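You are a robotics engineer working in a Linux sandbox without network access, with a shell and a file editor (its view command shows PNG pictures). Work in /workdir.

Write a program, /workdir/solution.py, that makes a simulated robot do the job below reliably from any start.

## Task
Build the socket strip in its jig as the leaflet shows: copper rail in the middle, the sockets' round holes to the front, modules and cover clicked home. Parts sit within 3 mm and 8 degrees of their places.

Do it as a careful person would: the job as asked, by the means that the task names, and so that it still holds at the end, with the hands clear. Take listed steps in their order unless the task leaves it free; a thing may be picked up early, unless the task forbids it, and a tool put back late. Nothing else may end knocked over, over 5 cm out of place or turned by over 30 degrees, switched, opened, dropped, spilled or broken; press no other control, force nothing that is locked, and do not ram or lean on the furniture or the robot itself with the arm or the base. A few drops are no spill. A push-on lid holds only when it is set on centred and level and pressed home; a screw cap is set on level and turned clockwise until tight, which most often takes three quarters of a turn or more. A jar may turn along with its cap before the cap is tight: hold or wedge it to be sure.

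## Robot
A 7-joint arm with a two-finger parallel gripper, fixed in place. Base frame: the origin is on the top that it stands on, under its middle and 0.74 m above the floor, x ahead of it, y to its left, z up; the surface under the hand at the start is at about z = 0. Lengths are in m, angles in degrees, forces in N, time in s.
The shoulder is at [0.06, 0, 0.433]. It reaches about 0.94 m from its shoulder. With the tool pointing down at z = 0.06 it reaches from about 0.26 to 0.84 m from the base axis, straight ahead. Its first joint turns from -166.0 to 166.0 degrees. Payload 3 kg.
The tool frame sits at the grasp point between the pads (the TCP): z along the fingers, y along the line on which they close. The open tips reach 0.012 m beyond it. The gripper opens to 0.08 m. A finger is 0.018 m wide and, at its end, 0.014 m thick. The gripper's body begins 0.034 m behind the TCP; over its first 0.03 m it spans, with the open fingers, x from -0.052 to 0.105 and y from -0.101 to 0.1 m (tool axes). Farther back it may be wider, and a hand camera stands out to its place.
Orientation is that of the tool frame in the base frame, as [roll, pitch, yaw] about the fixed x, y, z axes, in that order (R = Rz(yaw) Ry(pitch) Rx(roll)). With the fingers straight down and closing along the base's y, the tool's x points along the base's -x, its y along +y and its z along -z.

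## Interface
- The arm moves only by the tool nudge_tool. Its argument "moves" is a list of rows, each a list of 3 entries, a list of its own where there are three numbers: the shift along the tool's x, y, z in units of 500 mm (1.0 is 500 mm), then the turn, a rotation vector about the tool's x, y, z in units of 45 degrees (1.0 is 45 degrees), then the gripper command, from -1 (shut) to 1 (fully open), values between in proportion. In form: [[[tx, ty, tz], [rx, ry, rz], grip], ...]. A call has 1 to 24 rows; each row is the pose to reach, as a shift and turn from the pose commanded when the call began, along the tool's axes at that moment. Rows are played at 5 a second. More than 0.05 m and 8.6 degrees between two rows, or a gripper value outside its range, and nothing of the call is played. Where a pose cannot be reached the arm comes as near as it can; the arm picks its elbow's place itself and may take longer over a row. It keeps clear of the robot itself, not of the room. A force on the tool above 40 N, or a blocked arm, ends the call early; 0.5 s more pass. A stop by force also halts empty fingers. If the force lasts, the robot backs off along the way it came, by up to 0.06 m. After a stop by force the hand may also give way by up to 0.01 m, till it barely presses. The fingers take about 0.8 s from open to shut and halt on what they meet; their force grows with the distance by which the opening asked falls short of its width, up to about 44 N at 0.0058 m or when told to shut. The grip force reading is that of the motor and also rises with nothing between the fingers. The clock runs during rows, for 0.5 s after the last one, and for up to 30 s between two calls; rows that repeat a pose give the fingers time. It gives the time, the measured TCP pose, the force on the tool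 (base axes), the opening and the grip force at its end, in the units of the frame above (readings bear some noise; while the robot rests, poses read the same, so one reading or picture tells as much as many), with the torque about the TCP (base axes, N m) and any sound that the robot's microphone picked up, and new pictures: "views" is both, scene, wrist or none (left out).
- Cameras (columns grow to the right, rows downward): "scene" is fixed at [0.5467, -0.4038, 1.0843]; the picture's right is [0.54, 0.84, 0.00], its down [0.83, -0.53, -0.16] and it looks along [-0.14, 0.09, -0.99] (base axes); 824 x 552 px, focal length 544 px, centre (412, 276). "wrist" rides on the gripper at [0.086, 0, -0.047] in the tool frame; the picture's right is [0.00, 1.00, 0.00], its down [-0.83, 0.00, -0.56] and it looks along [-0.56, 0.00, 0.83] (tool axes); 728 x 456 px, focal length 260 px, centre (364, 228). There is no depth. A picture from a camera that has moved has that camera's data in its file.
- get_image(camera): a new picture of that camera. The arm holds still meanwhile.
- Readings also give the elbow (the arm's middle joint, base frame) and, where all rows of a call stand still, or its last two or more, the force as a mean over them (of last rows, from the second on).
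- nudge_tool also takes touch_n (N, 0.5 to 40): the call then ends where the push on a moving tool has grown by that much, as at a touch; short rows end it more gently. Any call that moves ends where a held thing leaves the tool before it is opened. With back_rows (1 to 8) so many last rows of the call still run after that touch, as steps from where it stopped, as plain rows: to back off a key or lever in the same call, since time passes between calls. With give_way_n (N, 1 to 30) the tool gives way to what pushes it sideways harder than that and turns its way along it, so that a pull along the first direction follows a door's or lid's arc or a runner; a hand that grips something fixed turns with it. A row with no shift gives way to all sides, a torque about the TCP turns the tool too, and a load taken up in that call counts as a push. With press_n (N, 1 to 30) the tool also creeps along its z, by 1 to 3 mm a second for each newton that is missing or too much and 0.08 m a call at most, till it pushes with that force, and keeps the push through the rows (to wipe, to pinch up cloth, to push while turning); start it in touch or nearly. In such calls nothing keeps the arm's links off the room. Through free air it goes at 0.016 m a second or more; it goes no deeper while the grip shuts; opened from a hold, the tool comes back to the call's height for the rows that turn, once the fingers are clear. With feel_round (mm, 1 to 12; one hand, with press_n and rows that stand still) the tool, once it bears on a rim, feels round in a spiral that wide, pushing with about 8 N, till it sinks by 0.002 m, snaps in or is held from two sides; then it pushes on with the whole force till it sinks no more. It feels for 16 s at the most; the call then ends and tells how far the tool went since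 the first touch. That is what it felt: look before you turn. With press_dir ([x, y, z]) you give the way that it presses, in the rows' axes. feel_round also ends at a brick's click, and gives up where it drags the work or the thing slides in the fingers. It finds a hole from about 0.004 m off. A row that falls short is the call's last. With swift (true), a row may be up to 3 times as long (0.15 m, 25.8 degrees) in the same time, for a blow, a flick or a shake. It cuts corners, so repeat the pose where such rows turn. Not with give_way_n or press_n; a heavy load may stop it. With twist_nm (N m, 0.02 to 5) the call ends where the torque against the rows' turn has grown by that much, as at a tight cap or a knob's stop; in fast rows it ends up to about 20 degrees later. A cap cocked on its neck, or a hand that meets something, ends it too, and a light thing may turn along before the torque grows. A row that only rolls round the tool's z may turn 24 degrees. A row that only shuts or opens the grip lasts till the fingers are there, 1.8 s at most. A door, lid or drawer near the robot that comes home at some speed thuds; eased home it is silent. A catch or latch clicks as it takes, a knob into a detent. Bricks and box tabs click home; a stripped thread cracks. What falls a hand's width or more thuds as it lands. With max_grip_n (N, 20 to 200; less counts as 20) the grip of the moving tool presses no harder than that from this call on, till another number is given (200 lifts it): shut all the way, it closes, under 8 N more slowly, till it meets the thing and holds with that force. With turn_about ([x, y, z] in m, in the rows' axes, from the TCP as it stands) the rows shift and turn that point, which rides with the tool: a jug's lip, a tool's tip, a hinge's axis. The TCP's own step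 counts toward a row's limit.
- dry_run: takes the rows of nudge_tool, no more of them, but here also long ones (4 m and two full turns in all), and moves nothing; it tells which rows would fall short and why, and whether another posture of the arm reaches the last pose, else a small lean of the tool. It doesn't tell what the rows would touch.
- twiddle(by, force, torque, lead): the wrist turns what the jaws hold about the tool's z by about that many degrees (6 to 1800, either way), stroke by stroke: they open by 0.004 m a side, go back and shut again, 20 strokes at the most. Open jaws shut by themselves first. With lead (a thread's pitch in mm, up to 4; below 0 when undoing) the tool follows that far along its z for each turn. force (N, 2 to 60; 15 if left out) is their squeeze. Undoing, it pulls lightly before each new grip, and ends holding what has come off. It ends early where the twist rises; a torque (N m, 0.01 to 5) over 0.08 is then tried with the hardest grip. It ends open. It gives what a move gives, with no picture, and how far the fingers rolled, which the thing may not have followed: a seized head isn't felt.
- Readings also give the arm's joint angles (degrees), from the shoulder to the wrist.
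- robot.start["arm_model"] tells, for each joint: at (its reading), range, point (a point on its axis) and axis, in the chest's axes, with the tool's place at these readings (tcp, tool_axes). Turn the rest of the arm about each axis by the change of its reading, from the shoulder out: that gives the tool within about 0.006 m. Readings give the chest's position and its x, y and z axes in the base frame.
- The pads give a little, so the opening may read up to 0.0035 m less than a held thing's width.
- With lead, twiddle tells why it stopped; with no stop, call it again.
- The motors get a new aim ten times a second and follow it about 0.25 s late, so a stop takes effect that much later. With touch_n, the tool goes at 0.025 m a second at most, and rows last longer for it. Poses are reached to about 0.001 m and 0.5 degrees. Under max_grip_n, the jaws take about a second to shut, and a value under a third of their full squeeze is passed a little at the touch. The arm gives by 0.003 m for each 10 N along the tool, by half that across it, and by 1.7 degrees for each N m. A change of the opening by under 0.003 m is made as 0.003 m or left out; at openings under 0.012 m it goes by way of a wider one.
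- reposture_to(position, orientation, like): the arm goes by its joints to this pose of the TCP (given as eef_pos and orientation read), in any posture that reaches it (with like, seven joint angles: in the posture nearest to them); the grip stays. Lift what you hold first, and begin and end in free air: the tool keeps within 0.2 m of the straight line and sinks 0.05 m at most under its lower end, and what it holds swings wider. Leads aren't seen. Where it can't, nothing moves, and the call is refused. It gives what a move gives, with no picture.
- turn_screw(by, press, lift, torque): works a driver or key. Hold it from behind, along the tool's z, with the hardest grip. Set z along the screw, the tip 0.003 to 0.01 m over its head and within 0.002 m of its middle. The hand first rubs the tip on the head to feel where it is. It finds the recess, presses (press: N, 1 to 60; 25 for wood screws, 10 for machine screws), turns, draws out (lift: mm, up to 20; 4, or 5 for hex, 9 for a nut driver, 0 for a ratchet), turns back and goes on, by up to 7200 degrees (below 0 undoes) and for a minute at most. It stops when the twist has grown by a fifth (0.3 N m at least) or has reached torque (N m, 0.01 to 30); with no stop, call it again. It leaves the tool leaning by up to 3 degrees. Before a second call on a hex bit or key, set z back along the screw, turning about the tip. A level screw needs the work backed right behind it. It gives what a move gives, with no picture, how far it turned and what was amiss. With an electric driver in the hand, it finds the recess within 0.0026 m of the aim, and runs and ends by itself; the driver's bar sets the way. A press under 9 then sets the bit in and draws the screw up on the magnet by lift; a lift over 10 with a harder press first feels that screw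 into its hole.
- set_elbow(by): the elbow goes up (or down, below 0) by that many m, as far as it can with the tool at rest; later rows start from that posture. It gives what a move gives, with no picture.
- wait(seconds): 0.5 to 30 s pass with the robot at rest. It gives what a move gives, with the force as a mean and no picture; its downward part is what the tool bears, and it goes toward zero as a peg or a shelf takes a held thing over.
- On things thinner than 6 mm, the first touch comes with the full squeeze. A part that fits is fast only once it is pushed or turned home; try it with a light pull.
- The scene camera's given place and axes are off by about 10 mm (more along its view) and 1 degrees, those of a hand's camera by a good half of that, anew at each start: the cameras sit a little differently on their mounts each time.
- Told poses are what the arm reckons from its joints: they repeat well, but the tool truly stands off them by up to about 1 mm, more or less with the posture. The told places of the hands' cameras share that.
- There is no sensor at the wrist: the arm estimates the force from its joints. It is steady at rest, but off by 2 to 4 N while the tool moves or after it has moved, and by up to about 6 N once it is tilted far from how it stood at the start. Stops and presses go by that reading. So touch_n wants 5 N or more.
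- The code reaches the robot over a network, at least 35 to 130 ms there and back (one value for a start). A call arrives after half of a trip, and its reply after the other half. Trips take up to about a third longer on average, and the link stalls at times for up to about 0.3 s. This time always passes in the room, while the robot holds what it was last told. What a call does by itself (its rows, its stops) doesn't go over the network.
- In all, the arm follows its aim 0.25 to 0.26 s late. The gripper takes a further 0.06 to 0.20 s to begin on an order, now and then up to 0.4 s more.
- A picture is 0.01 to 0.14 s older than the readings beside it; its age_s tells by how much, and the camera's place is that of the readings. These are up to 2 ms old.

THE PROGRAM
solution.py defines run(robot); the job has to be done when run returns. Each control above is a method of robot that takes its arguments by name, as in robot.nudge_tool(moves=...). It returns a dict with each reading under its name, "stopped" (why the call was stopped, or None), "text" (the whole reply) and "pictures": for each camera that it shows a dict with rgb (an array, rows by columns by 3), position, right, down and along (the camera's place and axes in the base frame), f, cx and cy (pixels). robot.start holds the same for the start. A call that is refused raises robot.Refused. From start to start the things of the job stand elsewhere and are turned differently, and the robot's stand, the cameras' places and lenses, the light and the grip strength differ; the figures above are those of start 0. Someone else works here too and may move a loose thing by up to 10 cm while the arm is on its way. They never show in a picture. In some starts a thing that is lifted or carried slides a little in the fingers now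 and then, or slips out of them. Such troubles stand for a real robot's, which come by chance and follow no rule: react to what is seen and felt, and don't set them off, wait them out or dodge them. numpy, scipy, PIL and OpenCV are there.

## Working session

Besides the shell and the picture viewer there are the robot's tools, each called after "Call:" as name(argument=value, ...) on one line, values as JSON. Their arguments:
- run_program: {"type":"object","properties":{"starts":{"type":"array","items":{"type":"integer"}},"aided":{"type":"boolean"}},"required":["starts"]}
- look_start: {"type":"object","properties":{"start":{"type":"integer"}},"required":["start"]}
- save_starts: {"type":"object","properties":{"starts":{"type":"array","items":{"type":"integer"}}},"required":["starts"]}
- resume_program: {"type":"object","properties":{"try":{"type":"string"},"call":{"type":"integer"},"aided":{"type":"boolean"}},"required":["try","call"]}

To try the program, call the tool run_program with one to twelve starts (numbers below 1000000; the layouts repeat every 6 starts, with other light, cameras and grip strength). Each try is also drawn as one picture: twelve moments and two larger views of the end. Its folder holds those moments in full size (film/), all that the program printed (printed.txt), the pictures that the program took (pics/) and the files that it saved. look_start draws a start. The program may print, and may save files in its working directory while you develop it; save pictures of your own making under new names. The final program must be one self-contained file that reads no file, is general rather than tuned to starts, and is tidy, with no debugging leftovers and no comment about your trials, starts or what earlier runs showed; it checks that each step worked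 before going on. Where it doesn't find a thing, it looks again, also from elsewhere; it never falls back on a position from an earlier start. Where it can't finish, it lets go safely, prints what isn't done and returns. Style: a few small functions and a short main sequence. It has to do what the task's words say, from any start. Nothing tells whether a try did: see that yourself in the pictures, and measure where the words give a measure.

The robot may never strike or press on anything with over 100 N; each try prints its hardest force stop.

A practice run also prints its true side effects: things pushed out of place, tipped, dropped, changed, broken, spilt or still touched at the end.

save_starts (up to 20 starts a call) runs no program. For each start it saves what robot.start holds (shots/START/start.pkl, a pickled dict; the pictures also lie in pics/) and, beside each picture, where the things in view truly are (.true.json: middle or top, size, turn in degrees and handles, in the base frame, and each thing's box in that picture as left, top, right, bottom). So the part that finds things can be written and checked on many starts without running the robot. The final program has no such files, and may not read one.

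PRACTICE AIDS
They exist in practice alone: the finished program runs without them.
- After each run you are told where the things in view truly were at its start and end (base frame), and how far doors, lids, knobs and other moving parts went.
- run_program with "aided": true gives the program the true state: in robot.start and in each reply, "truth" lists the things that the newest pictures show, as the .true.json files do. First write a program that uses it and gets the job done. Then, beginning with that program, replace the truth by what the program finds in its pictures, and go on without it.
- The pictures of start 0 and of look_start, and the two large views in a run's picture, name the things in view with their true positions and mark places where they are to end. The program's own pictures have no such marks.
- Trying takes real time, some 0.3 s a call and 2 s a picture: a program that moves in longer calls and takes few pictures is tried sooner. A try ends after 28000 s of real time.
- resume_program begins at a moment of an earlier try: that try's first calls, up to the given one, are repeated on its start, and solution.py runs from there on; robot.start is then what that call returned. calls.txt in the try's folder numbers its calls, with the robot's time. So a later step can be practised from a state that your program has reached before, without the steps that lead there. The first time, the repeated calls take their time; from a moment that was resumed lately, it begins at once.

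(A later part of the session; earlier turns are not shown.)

Call:
run_program(starts=[127,128,129,130,131,132,133,134,135,136,137,138], aided=false)

```text
start 127: the program ran to its end; ended at 713 s after 394 calls; force stops 0; side effects: none; picture: runs/060_start127/film.png
truly, at the start (base frame, m): bottom shell middle [0.3, -0.684, 0.007], turned 91.0 degrees; brass rail middle [0.08, -0.45, 0.013], turned 90.0 degrees; copper rail middle [0.05, -0.45, 0.013], turned 90.0 degrees; brass rail middle [0.11, -0.45, 0.013], turned 90.0 degrees; cord boot middle [0.133, -0.191, 0.014], turned 115.0 degrees; socket module middle [0.179, -0.705, 0.018], turned 91.0 degrees; socket module middle [0.201, -0.776, 0.018], turned 92.0 degrees; socket module middle [0.044, -0.643, 0.018], turned 67.0 degrees; socket module middle [0.112, -0.792, 0.018], turned 72.0 degrees; switch module middle [0.212, -0.14, 0.019], turned 114.0 degrees; breaker module middle [0.278, -0.236, 0.02], turned 60.0 degrees; charger module middle [-0.004, -0.37, 0.018], turned 107.0 degrees; surge module middle [0.03, -0.22, 0.018], turned 95.0 degrees; strip cover middle [0.343, -0.267, 0.016], turned 90.0 degrees; leaflet middle [-0.159, -0.505, 0.133], turned 87.0 degrees
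truly, at the end (base frame, m): bottom shell middle [0.2, -0.442, 0.015], turned 90.0 degrees; cord boot middle [0.205, -0.648, 0.017], turned 67.0 degrees; socket module middle [0.2, -0.395, 0.03], turned 90.0 degrees; socket module middle [0.2, -0.441, 0.03], turned 90.0 degrees; socket module middle [0.2, -0.349, 0.03], turned 90.0 degrees; socket module middle [0.2, -0.487, 0.03], turned 90.0 degrees; switch module middle [0.2, -0.577, 0.031], turned 90.0 degrees; breaker module middle [0.2, -0.55, 0.032], turned 90.0 degrees; charger module middle [0.2, -0.303, 0.03], turned 90.0 degrees; surge module middle [0.2, -0.527, 0.03], turned 90.0 degrees; strip cover middle [0.343, -0.267, 0.016], turned 90.0 degrees; leaflet middle [-0.159, -0.505, 0.133], turned 87.0 degrees
boot: the fingers are empty
Stopped, as the boot is lost. Not put in: boot, cover.

start 128: the program ran to its end; ended at 641 s after 394 calls; force stops 0; side effects: none; picture: runs/060_start128/film.png
truly, at the start (base frame, m): bottom shell middle [0.176, -0.364, 0.007], turned 2.0 degrees; brass rail middle [0.4, -0.13, 0.013], turned 0.0 degrees; copper rail middle [0.4, -0.1, 0.013], turned 0.0 degrees; brass rail middle [0.4, -0.16, 0.013], turned 0.0 degrees; cord boot middle [0.754, -0.121, 0.014], turned -6.0 degrees; socket module middle [0.13, -0.247, 0.018], turned -6.0 degrees; socket module middle [0.04, -0.205, 0.018], turned 8.0 degrees; socket module middle [0.256, -0.1, 0.018], turned 31.0 degrees; socket module middle [0.145, -0.152, 0.018], turned -6.0 degrees; switch module middle [0.684, -0.141, 0.019], turned 24.0 degrees; breaker module middle [0.759, -0.294, 0.02], turned 18.0 degrees; charger module middle [0.543, -0.143, 0.018], turned -8.0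 degrees; surge module middle [0.658, -0.206, 0.018], turned -10.0 degrees; strip cover middle [0.609, -0.356, 0.016], turned 0.0 degrees; leaflet middle [0.421, 0.053, 0.133], turned 1.0 degrees
truly, at the end (base frame, m): bottom shell middle [0.409, -0.25, 0.015], turned 0.0 degrees; cord boot middle [0.234, -0.25, 0.026], turned 0.0 degrees; socket module middle [0.365, -0.25, 0.03], turned 0.0 degrees; socket module middle [0.457, -0.25, 0.03], turned 0.0 degrees; socket module middle [0.411, -0.25, 0.03], turned 0.0 degrees; socket module middle [0.503, -0.25, 0.03], turned 0.0 degrees; switch module middle [0.274, -0.25, 0.031], turned 0.0 degrees; breaker module middle [0.301, -0.25, 0.032], turned 0.0 degrees; charger module middle [0.548, -0.25, 0.03], turned 0.0 degrees; surge module middle [0.324, -0.25, 0.03], turned 0.0 degrees; strip cover middle [0.453, -0.345, 0.016], turned 0.0 degrees; leaflet middle [0.421, 0.053, 0.133], turned 1.0 degrees
cover: the fingers are empty
Stopped, as the cover is lost. Not put in: cover.

start 129: the program ran to its end; ended at 563 s after 369 calls; force stops 0; side effects: none; picture: runs/060_start129/film.png
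truly, at the start (base frame, m): bottom shell middle [0.299, -0.324, 0.007], turned 3.0 degrees; brass rail middle [0.45, -0.08, 0.013], turned 0.0 degrees; copper rail middle [0.45, -0.05, 0.013], turned 0.0 degrees; brass rail middle [0.45, -0.11, 0.013], turned 0.0 degrees; cord boot middle [0.753, -0.107, 0.014], turned -20.0 degrees; socket module middle [0.176, -0.239, 0.018], turned -9.0 degrees; socket module middle [0.057, -0.269, 0.018], turned 16.0 degrees; socket module middle [0.25, -0.034, 0.018], turned 13.0 degrees; socket module middle [0.185, -0.089, 0.018], turned 4.0 degrees; switch module middle [0.736, -0.212, 0.019], turned -3.0 degrees; breaker module middle [0.788, -0.229, 0.02], turned -24.0 degrees; charger module middle [0.585, -0.096, 0.018], turned 35.0 degrees; surge module middle [0.659, -0.109, 0.018], turned 14.0 degrees; strip cover middle [0.704, -0.315, 0.016], turned 4.0 degrees; leaflet middle [0.514, 0.086, 0.133], turned 1.0 degrees
truly, at the end (base frame, m): bottom shell middle [0.459, -0.2, 0.015], turned 0.0 degrees; cord boot middle [0.284, -0.2, 0.026], turned 0.0 degrees; socket module middle [0.461, -0.2, 0.03], turned 0.0 degrees; socket module middle [0.415, -0.2, 0.03], turned 0.0 degrees; socket module middle [0.507, -0.2, 0.03], turned 0.0 degrees; socket module middle [0.553, -0.2, 0.03], turned 0.0 degrees; switch module middle [0.324, -0.2, 0.031], turned 0.0 degrees; breaker module middle [0.351, -0.2, 0.032], turned 0.0 degrees; charger module middle [0.598, -0.2, 0.03], turned 0.0 degrees; surge module middle [0.374, -0.2, 0.03], turned 0.0 degrees; strip cover middle [0.45, -0.2, 0.032], turned 0.0 degrees; leaflet middle [0.514, 0.086, 0.133], turned 1.0 degrees

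start 130: the program ran to its end; ended at 586 s after 401 calls; force stops 0; side effects: none; picture: runs/060_start130/film.png
truly, at the start (base frame, m): bottom shell middle [0.27, -0.302, 0.007], turned -7.0 degrees; brass rail middle [0.45, -0.08, 0.013], turned 0.0 degrees; copper rail middle [0.45, -0.05, 0.013], turned 0.0 degrees; brass rail middle [0.45, -0.11, 0.013], turned 0.0 degrees; cord boot middle [0.792, -0.144, 0.014], turned -26.0 degrees; socket module middle [0.188, -0.172, 0.018], turned -6.0 degrees; socket module middle [0.062, -0.205, 0.018], turned 24.0 degrees; switch module middle [0.718, -0.191, 0.019], turned 8.0 degrees; breaker module middle [0.719, -0.134, 0.02], turned 15.0 degrees; charger module middle [0.659, -0.081, 0.018], turned -24.0 degrees; surge module middle [0.726, -0.069, 0.018], turned -30.0 degrees; strip cover middle [0.706, -0.313, 0.016], turned 8.0 degrees; leaflet middle [0.494, 0.119, 0.133], turned -16.0 degrees
truly, at the end (base frame, m): bottom shell middle [0.458, -0.199, 0.015], turned 0.0 degrees; cord boot middle [0.284, -0.199, 0.026], turned -1.0 degrees; socket module middle [0.461, -0.199, 0.03], turned 0.0 degrees; socket module middle [0.507, -0.199, 0.03], turned 0.0 degrees; socket module middle [0.415, -0.199, 0.03], turned 0.0 degrees; socket module middle [0.553, -0.199, 0.03], turned 0.0 degrees; switch module middle [0.323, -0.199, 0.031], turned 0.0 degrees; breaker module middle [0.35, -0.199, 0.032], turned 0.0 degrees; charger module middle [0.597, -0.199, 0.03], turned 0.0 degrees; surge module middle [0.373, -0.199, 0.03], turned 0.0 degrees; strip cover middle [0.45, -0.199, 0.032], turned 0.0 degrees; leaflet middle [0.494, 0.119, 0.133], turned -16.0 degrees

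start 131: the program ran to its end; ended at 620 s after 426 calls; force stops 0; side effects: none; picture: runs/060_start131/film.png
truly, at the start (base frame, m): bottom shell middle [0.247, -0.371, 0.007], turned 8.0 degrees; brass rail middle [0.4, -0.13, 0.013], turned 0.0 degrees; copper rail middle [0.4, -0.1, 0.013], turned 0.0 degrees; brass rail middle [0.4, -0.16, 0.013], turned 0.0 degrees; cord boot middle [0.704, -0.178, 0.014], turned 43.0 degrees; socket module middle [0.147, -0.232, 0.018], turned 31.0 degrees; socket module middle [0.01, -0.209, 0.018], turned -38.0 degrees; socket module middle [0.225, -0.058, 0.018], turned 7.0 degrees; socket module middle [0.209, -0.126, 0.018], turned 2.0 degrees; switch module middle [0.654, -0.3, 0.019], turned 3.0 degrees; breaker module middle [0.701, -0.245, 0.02], turned 8.0 degrees; charger module middle [0.619, -0.114, 0.018], turned 13.0 degrees; surge module middle [0.623, -0.198, 0.018], turned -3.0 degrees; strip cover middle [0.633, -0.378, 0.016], turned 5.0 degrees
truly, at the end (base frame, m): bottom shell middle [0.409, -0.25, 0.015], turned 0.0 degrees; cord boot middle [0.234, -0.25, 0.026], turned 0.0 degrees; socket module middle [0.365, -0.25, 0.03], turned 0.0 degrees; socket module middle [0.411, -0.25, 0.03], turned 0.0 degrees; socket module middle [0.503, -0.249, 0.03], turned 0.0 degrees; socket module middle [0.457, -0.249, 0.03], turned 0.0 degrees; switch module middle [0.274, -0.25, 0.031], turned 0.0 degrees; breaker module middle [0.301, -0.25, 0.032], turned 0.0 degrees; charger module middle [0.548, -0.249, 0.03], turned 0.0 degrees; surge module middle [0.324, -0.25, 0.03], turned 0.0 degrees; strip cover middle [0.4, -0.25, 0.032], turned 0.0 degrees; leaflet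 middle [0.477, 0.042, 0.133], turned 1.0 degrees

start 132: the program ran to its end; ended at 567 s after 397 calls; force stops 0; side effects: none; picture: runs/060_start132/film.png
truly, at the start (base frame, m): bottom shell middle [0.293, -0.337, 0.007], turned -3.0 degrees; brass rail middle [0.452, -0.079, 0.013], turned 0.0 degrees; copper rail middle [0.45, -0.05, 0.013], turned 0.0 degrees; brass rail middle [0.44, -0.109, 0.013], turned 0.0 degrees; cord boot middle [0.761, -0.023, 0.014], turned 35.0 degrees; socket module middle [0.2, -0.252, 0.018], turned 13.0 degrees; socket module middle [0.05, -0.295, 0.018], turned -15.0 degrees; socket module middle [0.263, -0.102, 0.018], turned -14.0 degrees; socket module middle [0.117, -0.185, 0.018], turned 15.0 degrees; switch module middle [0.701, -0.204, 0.019], turned 0.0 degrees; breaker module middle [0.801, -0.166, 0.02], turned -24.0 degrees; charger module middle [0.561, -0.002, 0.018], turned 4.0 degrees; surge module middle [0.731, -0.147, 0.018], turned -11.0 degrees; strip cover middle [0.696, -0.313, 0.016], turned 6.0 degrees
truly, at the end (base frame, m): bottom shell middle [0.458, -0.2, 0.015], turned 0.0 degrees; cord boot middle [0.284, -0.199, 0.026], turned -1.0 degrees; socket module middle [0.461, -0.2, 0.03], turned 0.0 degrees; socket module middle [0.415, -0.2, 0.03], turned 0.0 degrees; socket module middle [0.507, -0.2, 0.03], turned 0.0 degrees; socket module middle [0.553, -0.2, 0.03], turned 0.0 degrees; switch module middle [0.323, -0.199, 0.031], turned 0.0 degrees; breaker module middle [0.35, -0.199, 0.032], turned 0.0 degrees; charger module middle [0.597, -0.2, 0.03], turned 0.0 degrees; surge module middle [0.373, -0.2, 0.03], turned -1.0 degrees; strip cover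 middle [0.45, -0.2, 0.032], turned 0.0 degrees; leaflet middle [0.543, 0.142, 0.133], turned 1.0 degrees

start 133: the program ran to its end; ended at 747 s after 466 calls; force stops 0; side effects: none; picture: runs/060_start133/film.png
truly, at the start (base frame, m): bottom shell middle [0.3, -0.685, 0.007], turned 91.0 degrees; brass rail middle [0.08, -0.45, 0.013], turned 90.0 degrees; copper rail middle [0.05, -0.45, 0.013], turned 90.0 degrees; brass rail middle [0.11, -0.45, 0.013], turned 90.0 degrees; cord boot middle [0.133, -0.191, 0.014], turned 115.0 degrees; socket module middle [0.179, -0.705, 0.018], turned 91.0 degrees; socket module middle [0.201, -0.776, 0.018], turned 92.0 degrees; socket module middle [0.043, -0.643, 0.018], turned 67.0 degrees; socket module middle [0.112, -0.792, 0.018], turned 72.0 degrees; switch module middle [0.212, -0.14, 0.019], turned 114.0 degrees; breaker module middle [0.278, -0.236, 0.02], turned 60.0 degrees; charger module middle [-0.004, -0.37, 0.018], turned 107.0 degrees; surge module middle [0.03, -0.22, 0.018], turned 95.0 degrees; strip cover middle [0.343, -0.268, 0.016], turned 90.0 degrees; leaflet middle [-0.159, -0.505, 0.133], turned 87.0 degrees
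truly, at the end (base frame, m): bottom shell middle [0.2, -0.442, 0.015], turned 90.0 degrees; cord boot middle [0.2, -0.616, 0.026], turned 90.0 degrees; socket module middle [0.2, -0.395, 0.03], turned 90.0 degrees; socket module middle [0.2, -0.44, 0.03], turned 90.0 degrees; socket module middle [0.2, -0.348, 0.03], turned 90.0 degrees; socket module middle [0.2, -0.487, 0.03], turned 90.0 degrees; switch module middle [0.2, -0.577, 0.031], turned 90.0 degrees; breaker module middle [0.2, -0.55, 0.032], turned 90.0 degrees; charger module middle [0.2, -0.303, 0.03], turned 90.0 degrees; surge module middle [0.2, -0.527, 0.03], turned 90.0 degrees; strip cover middle [0.2, -0.451, 0.032], turned 90.0 degrees; leaflet middle [-0.159, -0.505, 0.133], turned 87.0 degrees
charger: the fingers are empty

start 134: the program ran to its end; ended at 638 s after 427 calls; force stops 0; side effects: none; picture: runs/060_start134/film.png
truly, at the start (base frame, m): bottom shell middle [0.176, -0.364, 0.007], turned 2.0 degrees; brass rail middle [0.4, -0.13, 0.013], turned 0.0 degrees; copper rail middle [0.4, -0.1, 0.013], turned 0.0 degrees; brass rail middle [0.4, -0.16, 0.013], turned 0.0 degrees; cord boot middle [0.754, -0.121, 0.014], turned -6.0 degrees; socket module middle [0.13, -0.247, 0.018], turned -6.0 degrees; socket module middle [0.04, -0.205, 0.018], turned 8.0 degrees; socket module middle [0.256, -0.1, 0.018], turned 31.0 degrees; socket module middle [0.145, -0.152, 0.018], turned -6.0 degrees; switch module middle [0.684, -0.141, 0.019], turned 24.0 degrees; breaker module middle [0.759, -0.294, 0.02], turned 18.0 degrees; charger module middle [0.543, -0.143, 0.018], turned -8.0 degrees; surge module middle [0.658, -0.206, 0.018],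 turned -10.0 degrees; strip cover middle [0.609, -0.356, 0.016], turned 0.0 degrees; leaflet middle [0.421, 0.053, 0.133], turned 1.0 degrees
truly, at the end (base frame, m): bottom shell middle [0.409, -0.25, 0.015], turned 0.0 degrees; cord boot middle [0.234, -0.251, 0.026], turned 0.0 degrees; socket module middle [0.365, -0.25, 0.03], turned 0.0 degrees; socket module middle [0.457, -0.25, 0.03], turned 0.0 degrees; socket module middle [0.411, -0.25, 0.03], turned 0.0 degrees; socket module middle [0.503, -0.25, 0.03], turned 0.0 degrees; switch module middle [0.274, -0.25, 0.031], turned 1.0 degrees; breaker module middle [0.301, -0.25, 0.032], turned 0.0 degrees; charger module middle [0.548, -0.25, 0.03], turned 0.0 degrees; surge module middle [0.324, -0.25, 0.03], turned 0.0 degrees; strip cover middle [0.4, -0.25, 0.032], turned 0.0 degrees; leaflet middle [0.421, 0.053, 0.133], turned 1.0 degrees
boot: the fingers are empty

start 135: the program ran to its end; ended at 544 s after 377 calls; force stops 0; side effects: none; picture: runs/060_start135/film.png
truly, at the start (base frame, m): bottom shell middle [0.299, -0.324, 0.007], turned 3.0 degrees; brass rail middle [0.45, -0.08, 0.013], turned 0.0 degrees; copper rail middle [0.45, -0.05, 0.013], turned 0.0 degrees; brass rail middle [0.45, -0.11, 0.013], turned 0.0 degrees; cord boot middle [0.753, -0.107, 0.014], turned -20.0 degrees; socket module middle [0.176, -0.239, 0.018], turned -9.0 degrees; socket module middle [0.057, -0.269, 0.018], turned 16.0 degrees; socket module middle [0.25, -0.034, 0.018], turned 13.0 degrees; socket module middle [0.185, -0.089, 0.018], turned 4.0 degrees; switch module middle [0.736, -0.212, 0.019], turned -3.0 degrees; breaker module middle [0.788, -0.229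, 0.02], turned -24.0 degrees; charger module middle [0.585, -0.096, 0.018], turned 35.0 degrees; surge module middle [0.659, -0.109, 0.018], turned 14.0 degrees; strip cover middle [0.704, -0.315, 0.016], turned 4.0 degrees; leaflet middle [0.514, 0.086, 0.133], turned 1.0 degrees
truly, at the end (base frame, m): bottom shell middle [0.458, -0.199, 0.015], turned 0.0 degrees; cord boot middle [0.284, -0.2, 0.026], turned 0.0 degrees; socket module middle [0.46, -0.199, 0.03], turned 0.0 degrees; socket module middle [0.414, -0.199, 0.03], turned 0.0 degrees; socket module middle [0.506, -0.199, 0.03], turned 0.0 degrees; socket module middle [0.552, -0.199, 0.03], turned 0.0 degrees; switch module middle [0.323, -0.2, 0.031], turned 0.0 degrees; breaker module middle [0.35, -0.2, 0.032], turned 0.0 degrees; charger module middle [0.597, -0.199, 0.03], turned 0.0 degrees; surge module middle [0.373, -0.2, 0.03], turned 0.0 degrees; strip cover middle [0.45, -0.199, 0.032], turned 0.0 degrees; leaflet middle [0.514, 0.086, 0.133], turned 1.0 degrees

start 136: the program ran to its end; ended at 627 s after 430 calls; force stops 0; side effects: none; picture: runs/060_start136/film.png
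truly, at the start (base frame, m): bottom shell middle [0.27, -0.303, 0.007], turned -7.0 degrees; brass rail middle [0.45, -0.08, 0.013], turned 0.0 degrees; copper rail middle [0.45, -0.05, 0.013], turned 0.0 degrees; brass rail middle [0.45, -0.11, 0.013], turned 0.0 degrees; cord boot middle [0.792, -0.145, 0.014], turned -26.0 degrees; socket module middle [0.188, -0.172, 0.018], turned -6.0 degrees; socket module middle [0.062, -0.205, 0.018], turned 24.0 degrees; socket module middle [0.263, -0.073, 0.018], turned 0.0 degrees; socket module middle [0.192, -0.013, 0.018], turned 29.0 degrees; switch module middle [0.718, -0.191, 0.019], turned 8.0 degrees; breaker module middle [0.719, -0.135, 0.02], turned 15.0 degrees; charger module middle [0.659, -0.081, 0.018], turned -24.0 degrees; surge module middle [0.726, -0.069, 0.018], turned -30.0 degrees; strip cover middle [0.706, -0.313, 0.016], turned 8.0 degrees; leaflet middle [0.494, 0.119, 0.133], turned -16.0 degrees
truly, at the end (base frame, m): bottom shell middle [0.459, -0.2, 0.015], turned 0.0 degrees; cord boot middle [0.284, -0.199, 0.026], turned 0.0 degrees; socket module middle [0.461, -0.2, 0.03], turned 0.0 degrees; socket module middle [0.507, -0.199, 0.03], turned 0.0 degrees; socket module middle [0.415, -0.2, 0.03], turned 0.0 degrees; socket module middle [0.553, -0.199, 0.03], turned 0.0 degrees; switch module middle [0.324, -0.2, 0.031], turned 0.0 degrees; breaker module middle [0.351, -0.2, 0.032], turned 0.0 degrees; charger module middle [0.598, -0.199, 0.03], turned 0.0 degrees; surge module middle [0.374, -0.2, 0.03], turned 0.0 degrees; strip cover middle [0.45, -0.2, 0.032], turned 0.0 degrees; leaflet middle [0.494, 0.119, 0.133], turned -16.0 degrees
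charger: it didn't go in

start 137: the program ran to its end; ended at 609 s after 436 calls; force stops 0; side effects: none; picture: runs/060_start137/film.png
truly, at the start (base frame, m): bottom shell middle [0.247, -0.371, 0.007], turned 8.0 degrees; brass rail middle [0.4, -0.13, 0.013], turned 0.0 degrees; copper rail middle [0.4, -0.1, 0.013], turned 0.0 degrees; brass rail middle [0.4, -0.16, 0.013], turned 0.0 degrees; cord boot middle [0.704, -0.178, 0.014], turned 43.0 degrees; socket module middle [0.147, -0.232, 0.018], turned 31.0 degrees; socket module middle [0.01, -0.209, 0.018], turned -38.0 degrees; socket module middle [0.225, -0.058, 0.018], turned 7.0 degrees; socket module middle [0.209, -0.126, 0.018], turned 2.0 degrees; switch module middle [0.654, -0.3, 0.019], turned 2.0 degrees; breaker module middle [0.701, -0.245, 0.02], turned 8.0 degrees; charger module middle [0.619, -0.114, 0.018], turned 13.0 degrees; surge module middle [0.623, -0.199, 0.018], turned -3.0 degrees; strip cover middle [0.633, -0.378, 0.016], turned 5.0 degrees; leaflet middle [0.477, 0.041, 0.133], turned 1.0 degrees
truly, at the end (base frame, m): bottom shell middle [0.408, -0.25, 0.015], turned 0.0 degrees; cord boot middle [0.234, -0.25, 0.026], turned 0.0 degrees; socket module middle [0.365, -0.25, 0.03], turned 0.0 degrees; socket module middle [0.411, -0.25, 0.03], turned 0.0 degrees; socket module middle [0.503, -0.25, 0.03], turned 0.0 degrees; socket module middle [0.457, -0.25, 0.03], turned 0.0 degrees; switch module middle [0.273, -0.25, 0.031], turned 0.0 degrees; breaker module middle [0.3, -0.25, 0.032], turned 0.0 degrees; charger module middle [0.547, -0.25, 0.03], turned 0.0 degrees; surge module middle [0.323, -0.25, 0.03], turned 0.0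 degrees; strip cover middle [0.4, -0.25, 0.032], turned 0.0 degrees; leaflet middle [0.477, 0.041, 0.133], turned 1.0 degrees

start 138: the program ran to its end; ended at 555 s after 402 calls; force stops 0; side effects: none; picture: runs/060_start138/film.png
truly, at the start (base frame, m): bottom shell middle [0.293, -0.337, 0.007], turned -3.0 degrees; brass rail middle [0.452, -0.079, 0.013], turned 0.0 degrees; copper rail middle [0.45, -0.05, 0.013], turned 0.0 degrees; brass rail middle [0.44, -0.109, 0.013], turned 0.0 degrees; cord boot middle [0.761, -0.023, 0.014], turned 35.0 degrees; socket module middle [0.2, -0.252, 0.018], turned 13.0 degrees; socket module middle [0.05, -0.295, 0.018], turned -15.0 degrees; socket module middle [0.263, -0.102, 0.018], turned -14.0 degrees; socket module middle [0.117, -0.185, 0.018], turned 15.0 degrees; switch module middle [0.701, -0.204, 0.019], turned 0.0 degrees; breaker module middle [0.801, -0.166, 0.02], turned -24.0 degrees; charger module middle [0.561, -0.002, 0.018], turned 4.0 degrees; surge module middle [0.731, -0.147, 0.018], turned -11.0 degrees; strip cover middle [0.696, -0.313, 0.016], turned 6.0 degrees; leaflet middle [0.543, 0.142, 0.133], turned 1.0 degrees
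truly, at the end (base frame, m): bottom shell middle [0.458, -0.2, 0.015], turned 0.0 degrees; cord boot middle [0.284, -0.2, 0.026], turned 0.0 degrees; socket module middle [0.461, -0.2, 0.03], turned 0.0 degrees; socket module middle [0.415, -0.2, 0.03], turned 0.0 degrees; socket module middle [0.507, -0.2, 0.03], turned 0.0 degrees; socket module middle [0.553, -0.2, 0.03], turned 0.0 degrees; switch module middle [0.323, -0.2, 0.031], turned 0.0 degrees; breaker module middle [0.35, -0.2, 0.032], turned -1.0 degrees; charger module middle [0.597, -0.2, 0.03], turned 0.0 degrees; surge module middle [0.373, -0.2, 0.03], turned 0.0 degrees; strip cover middle [0.45, -0.2, 0.032], turned 0.0 degrees; leaflet middle [0.543, 0.142, 0.133], turned 1.0 degrees
socket: it didn't go in
```

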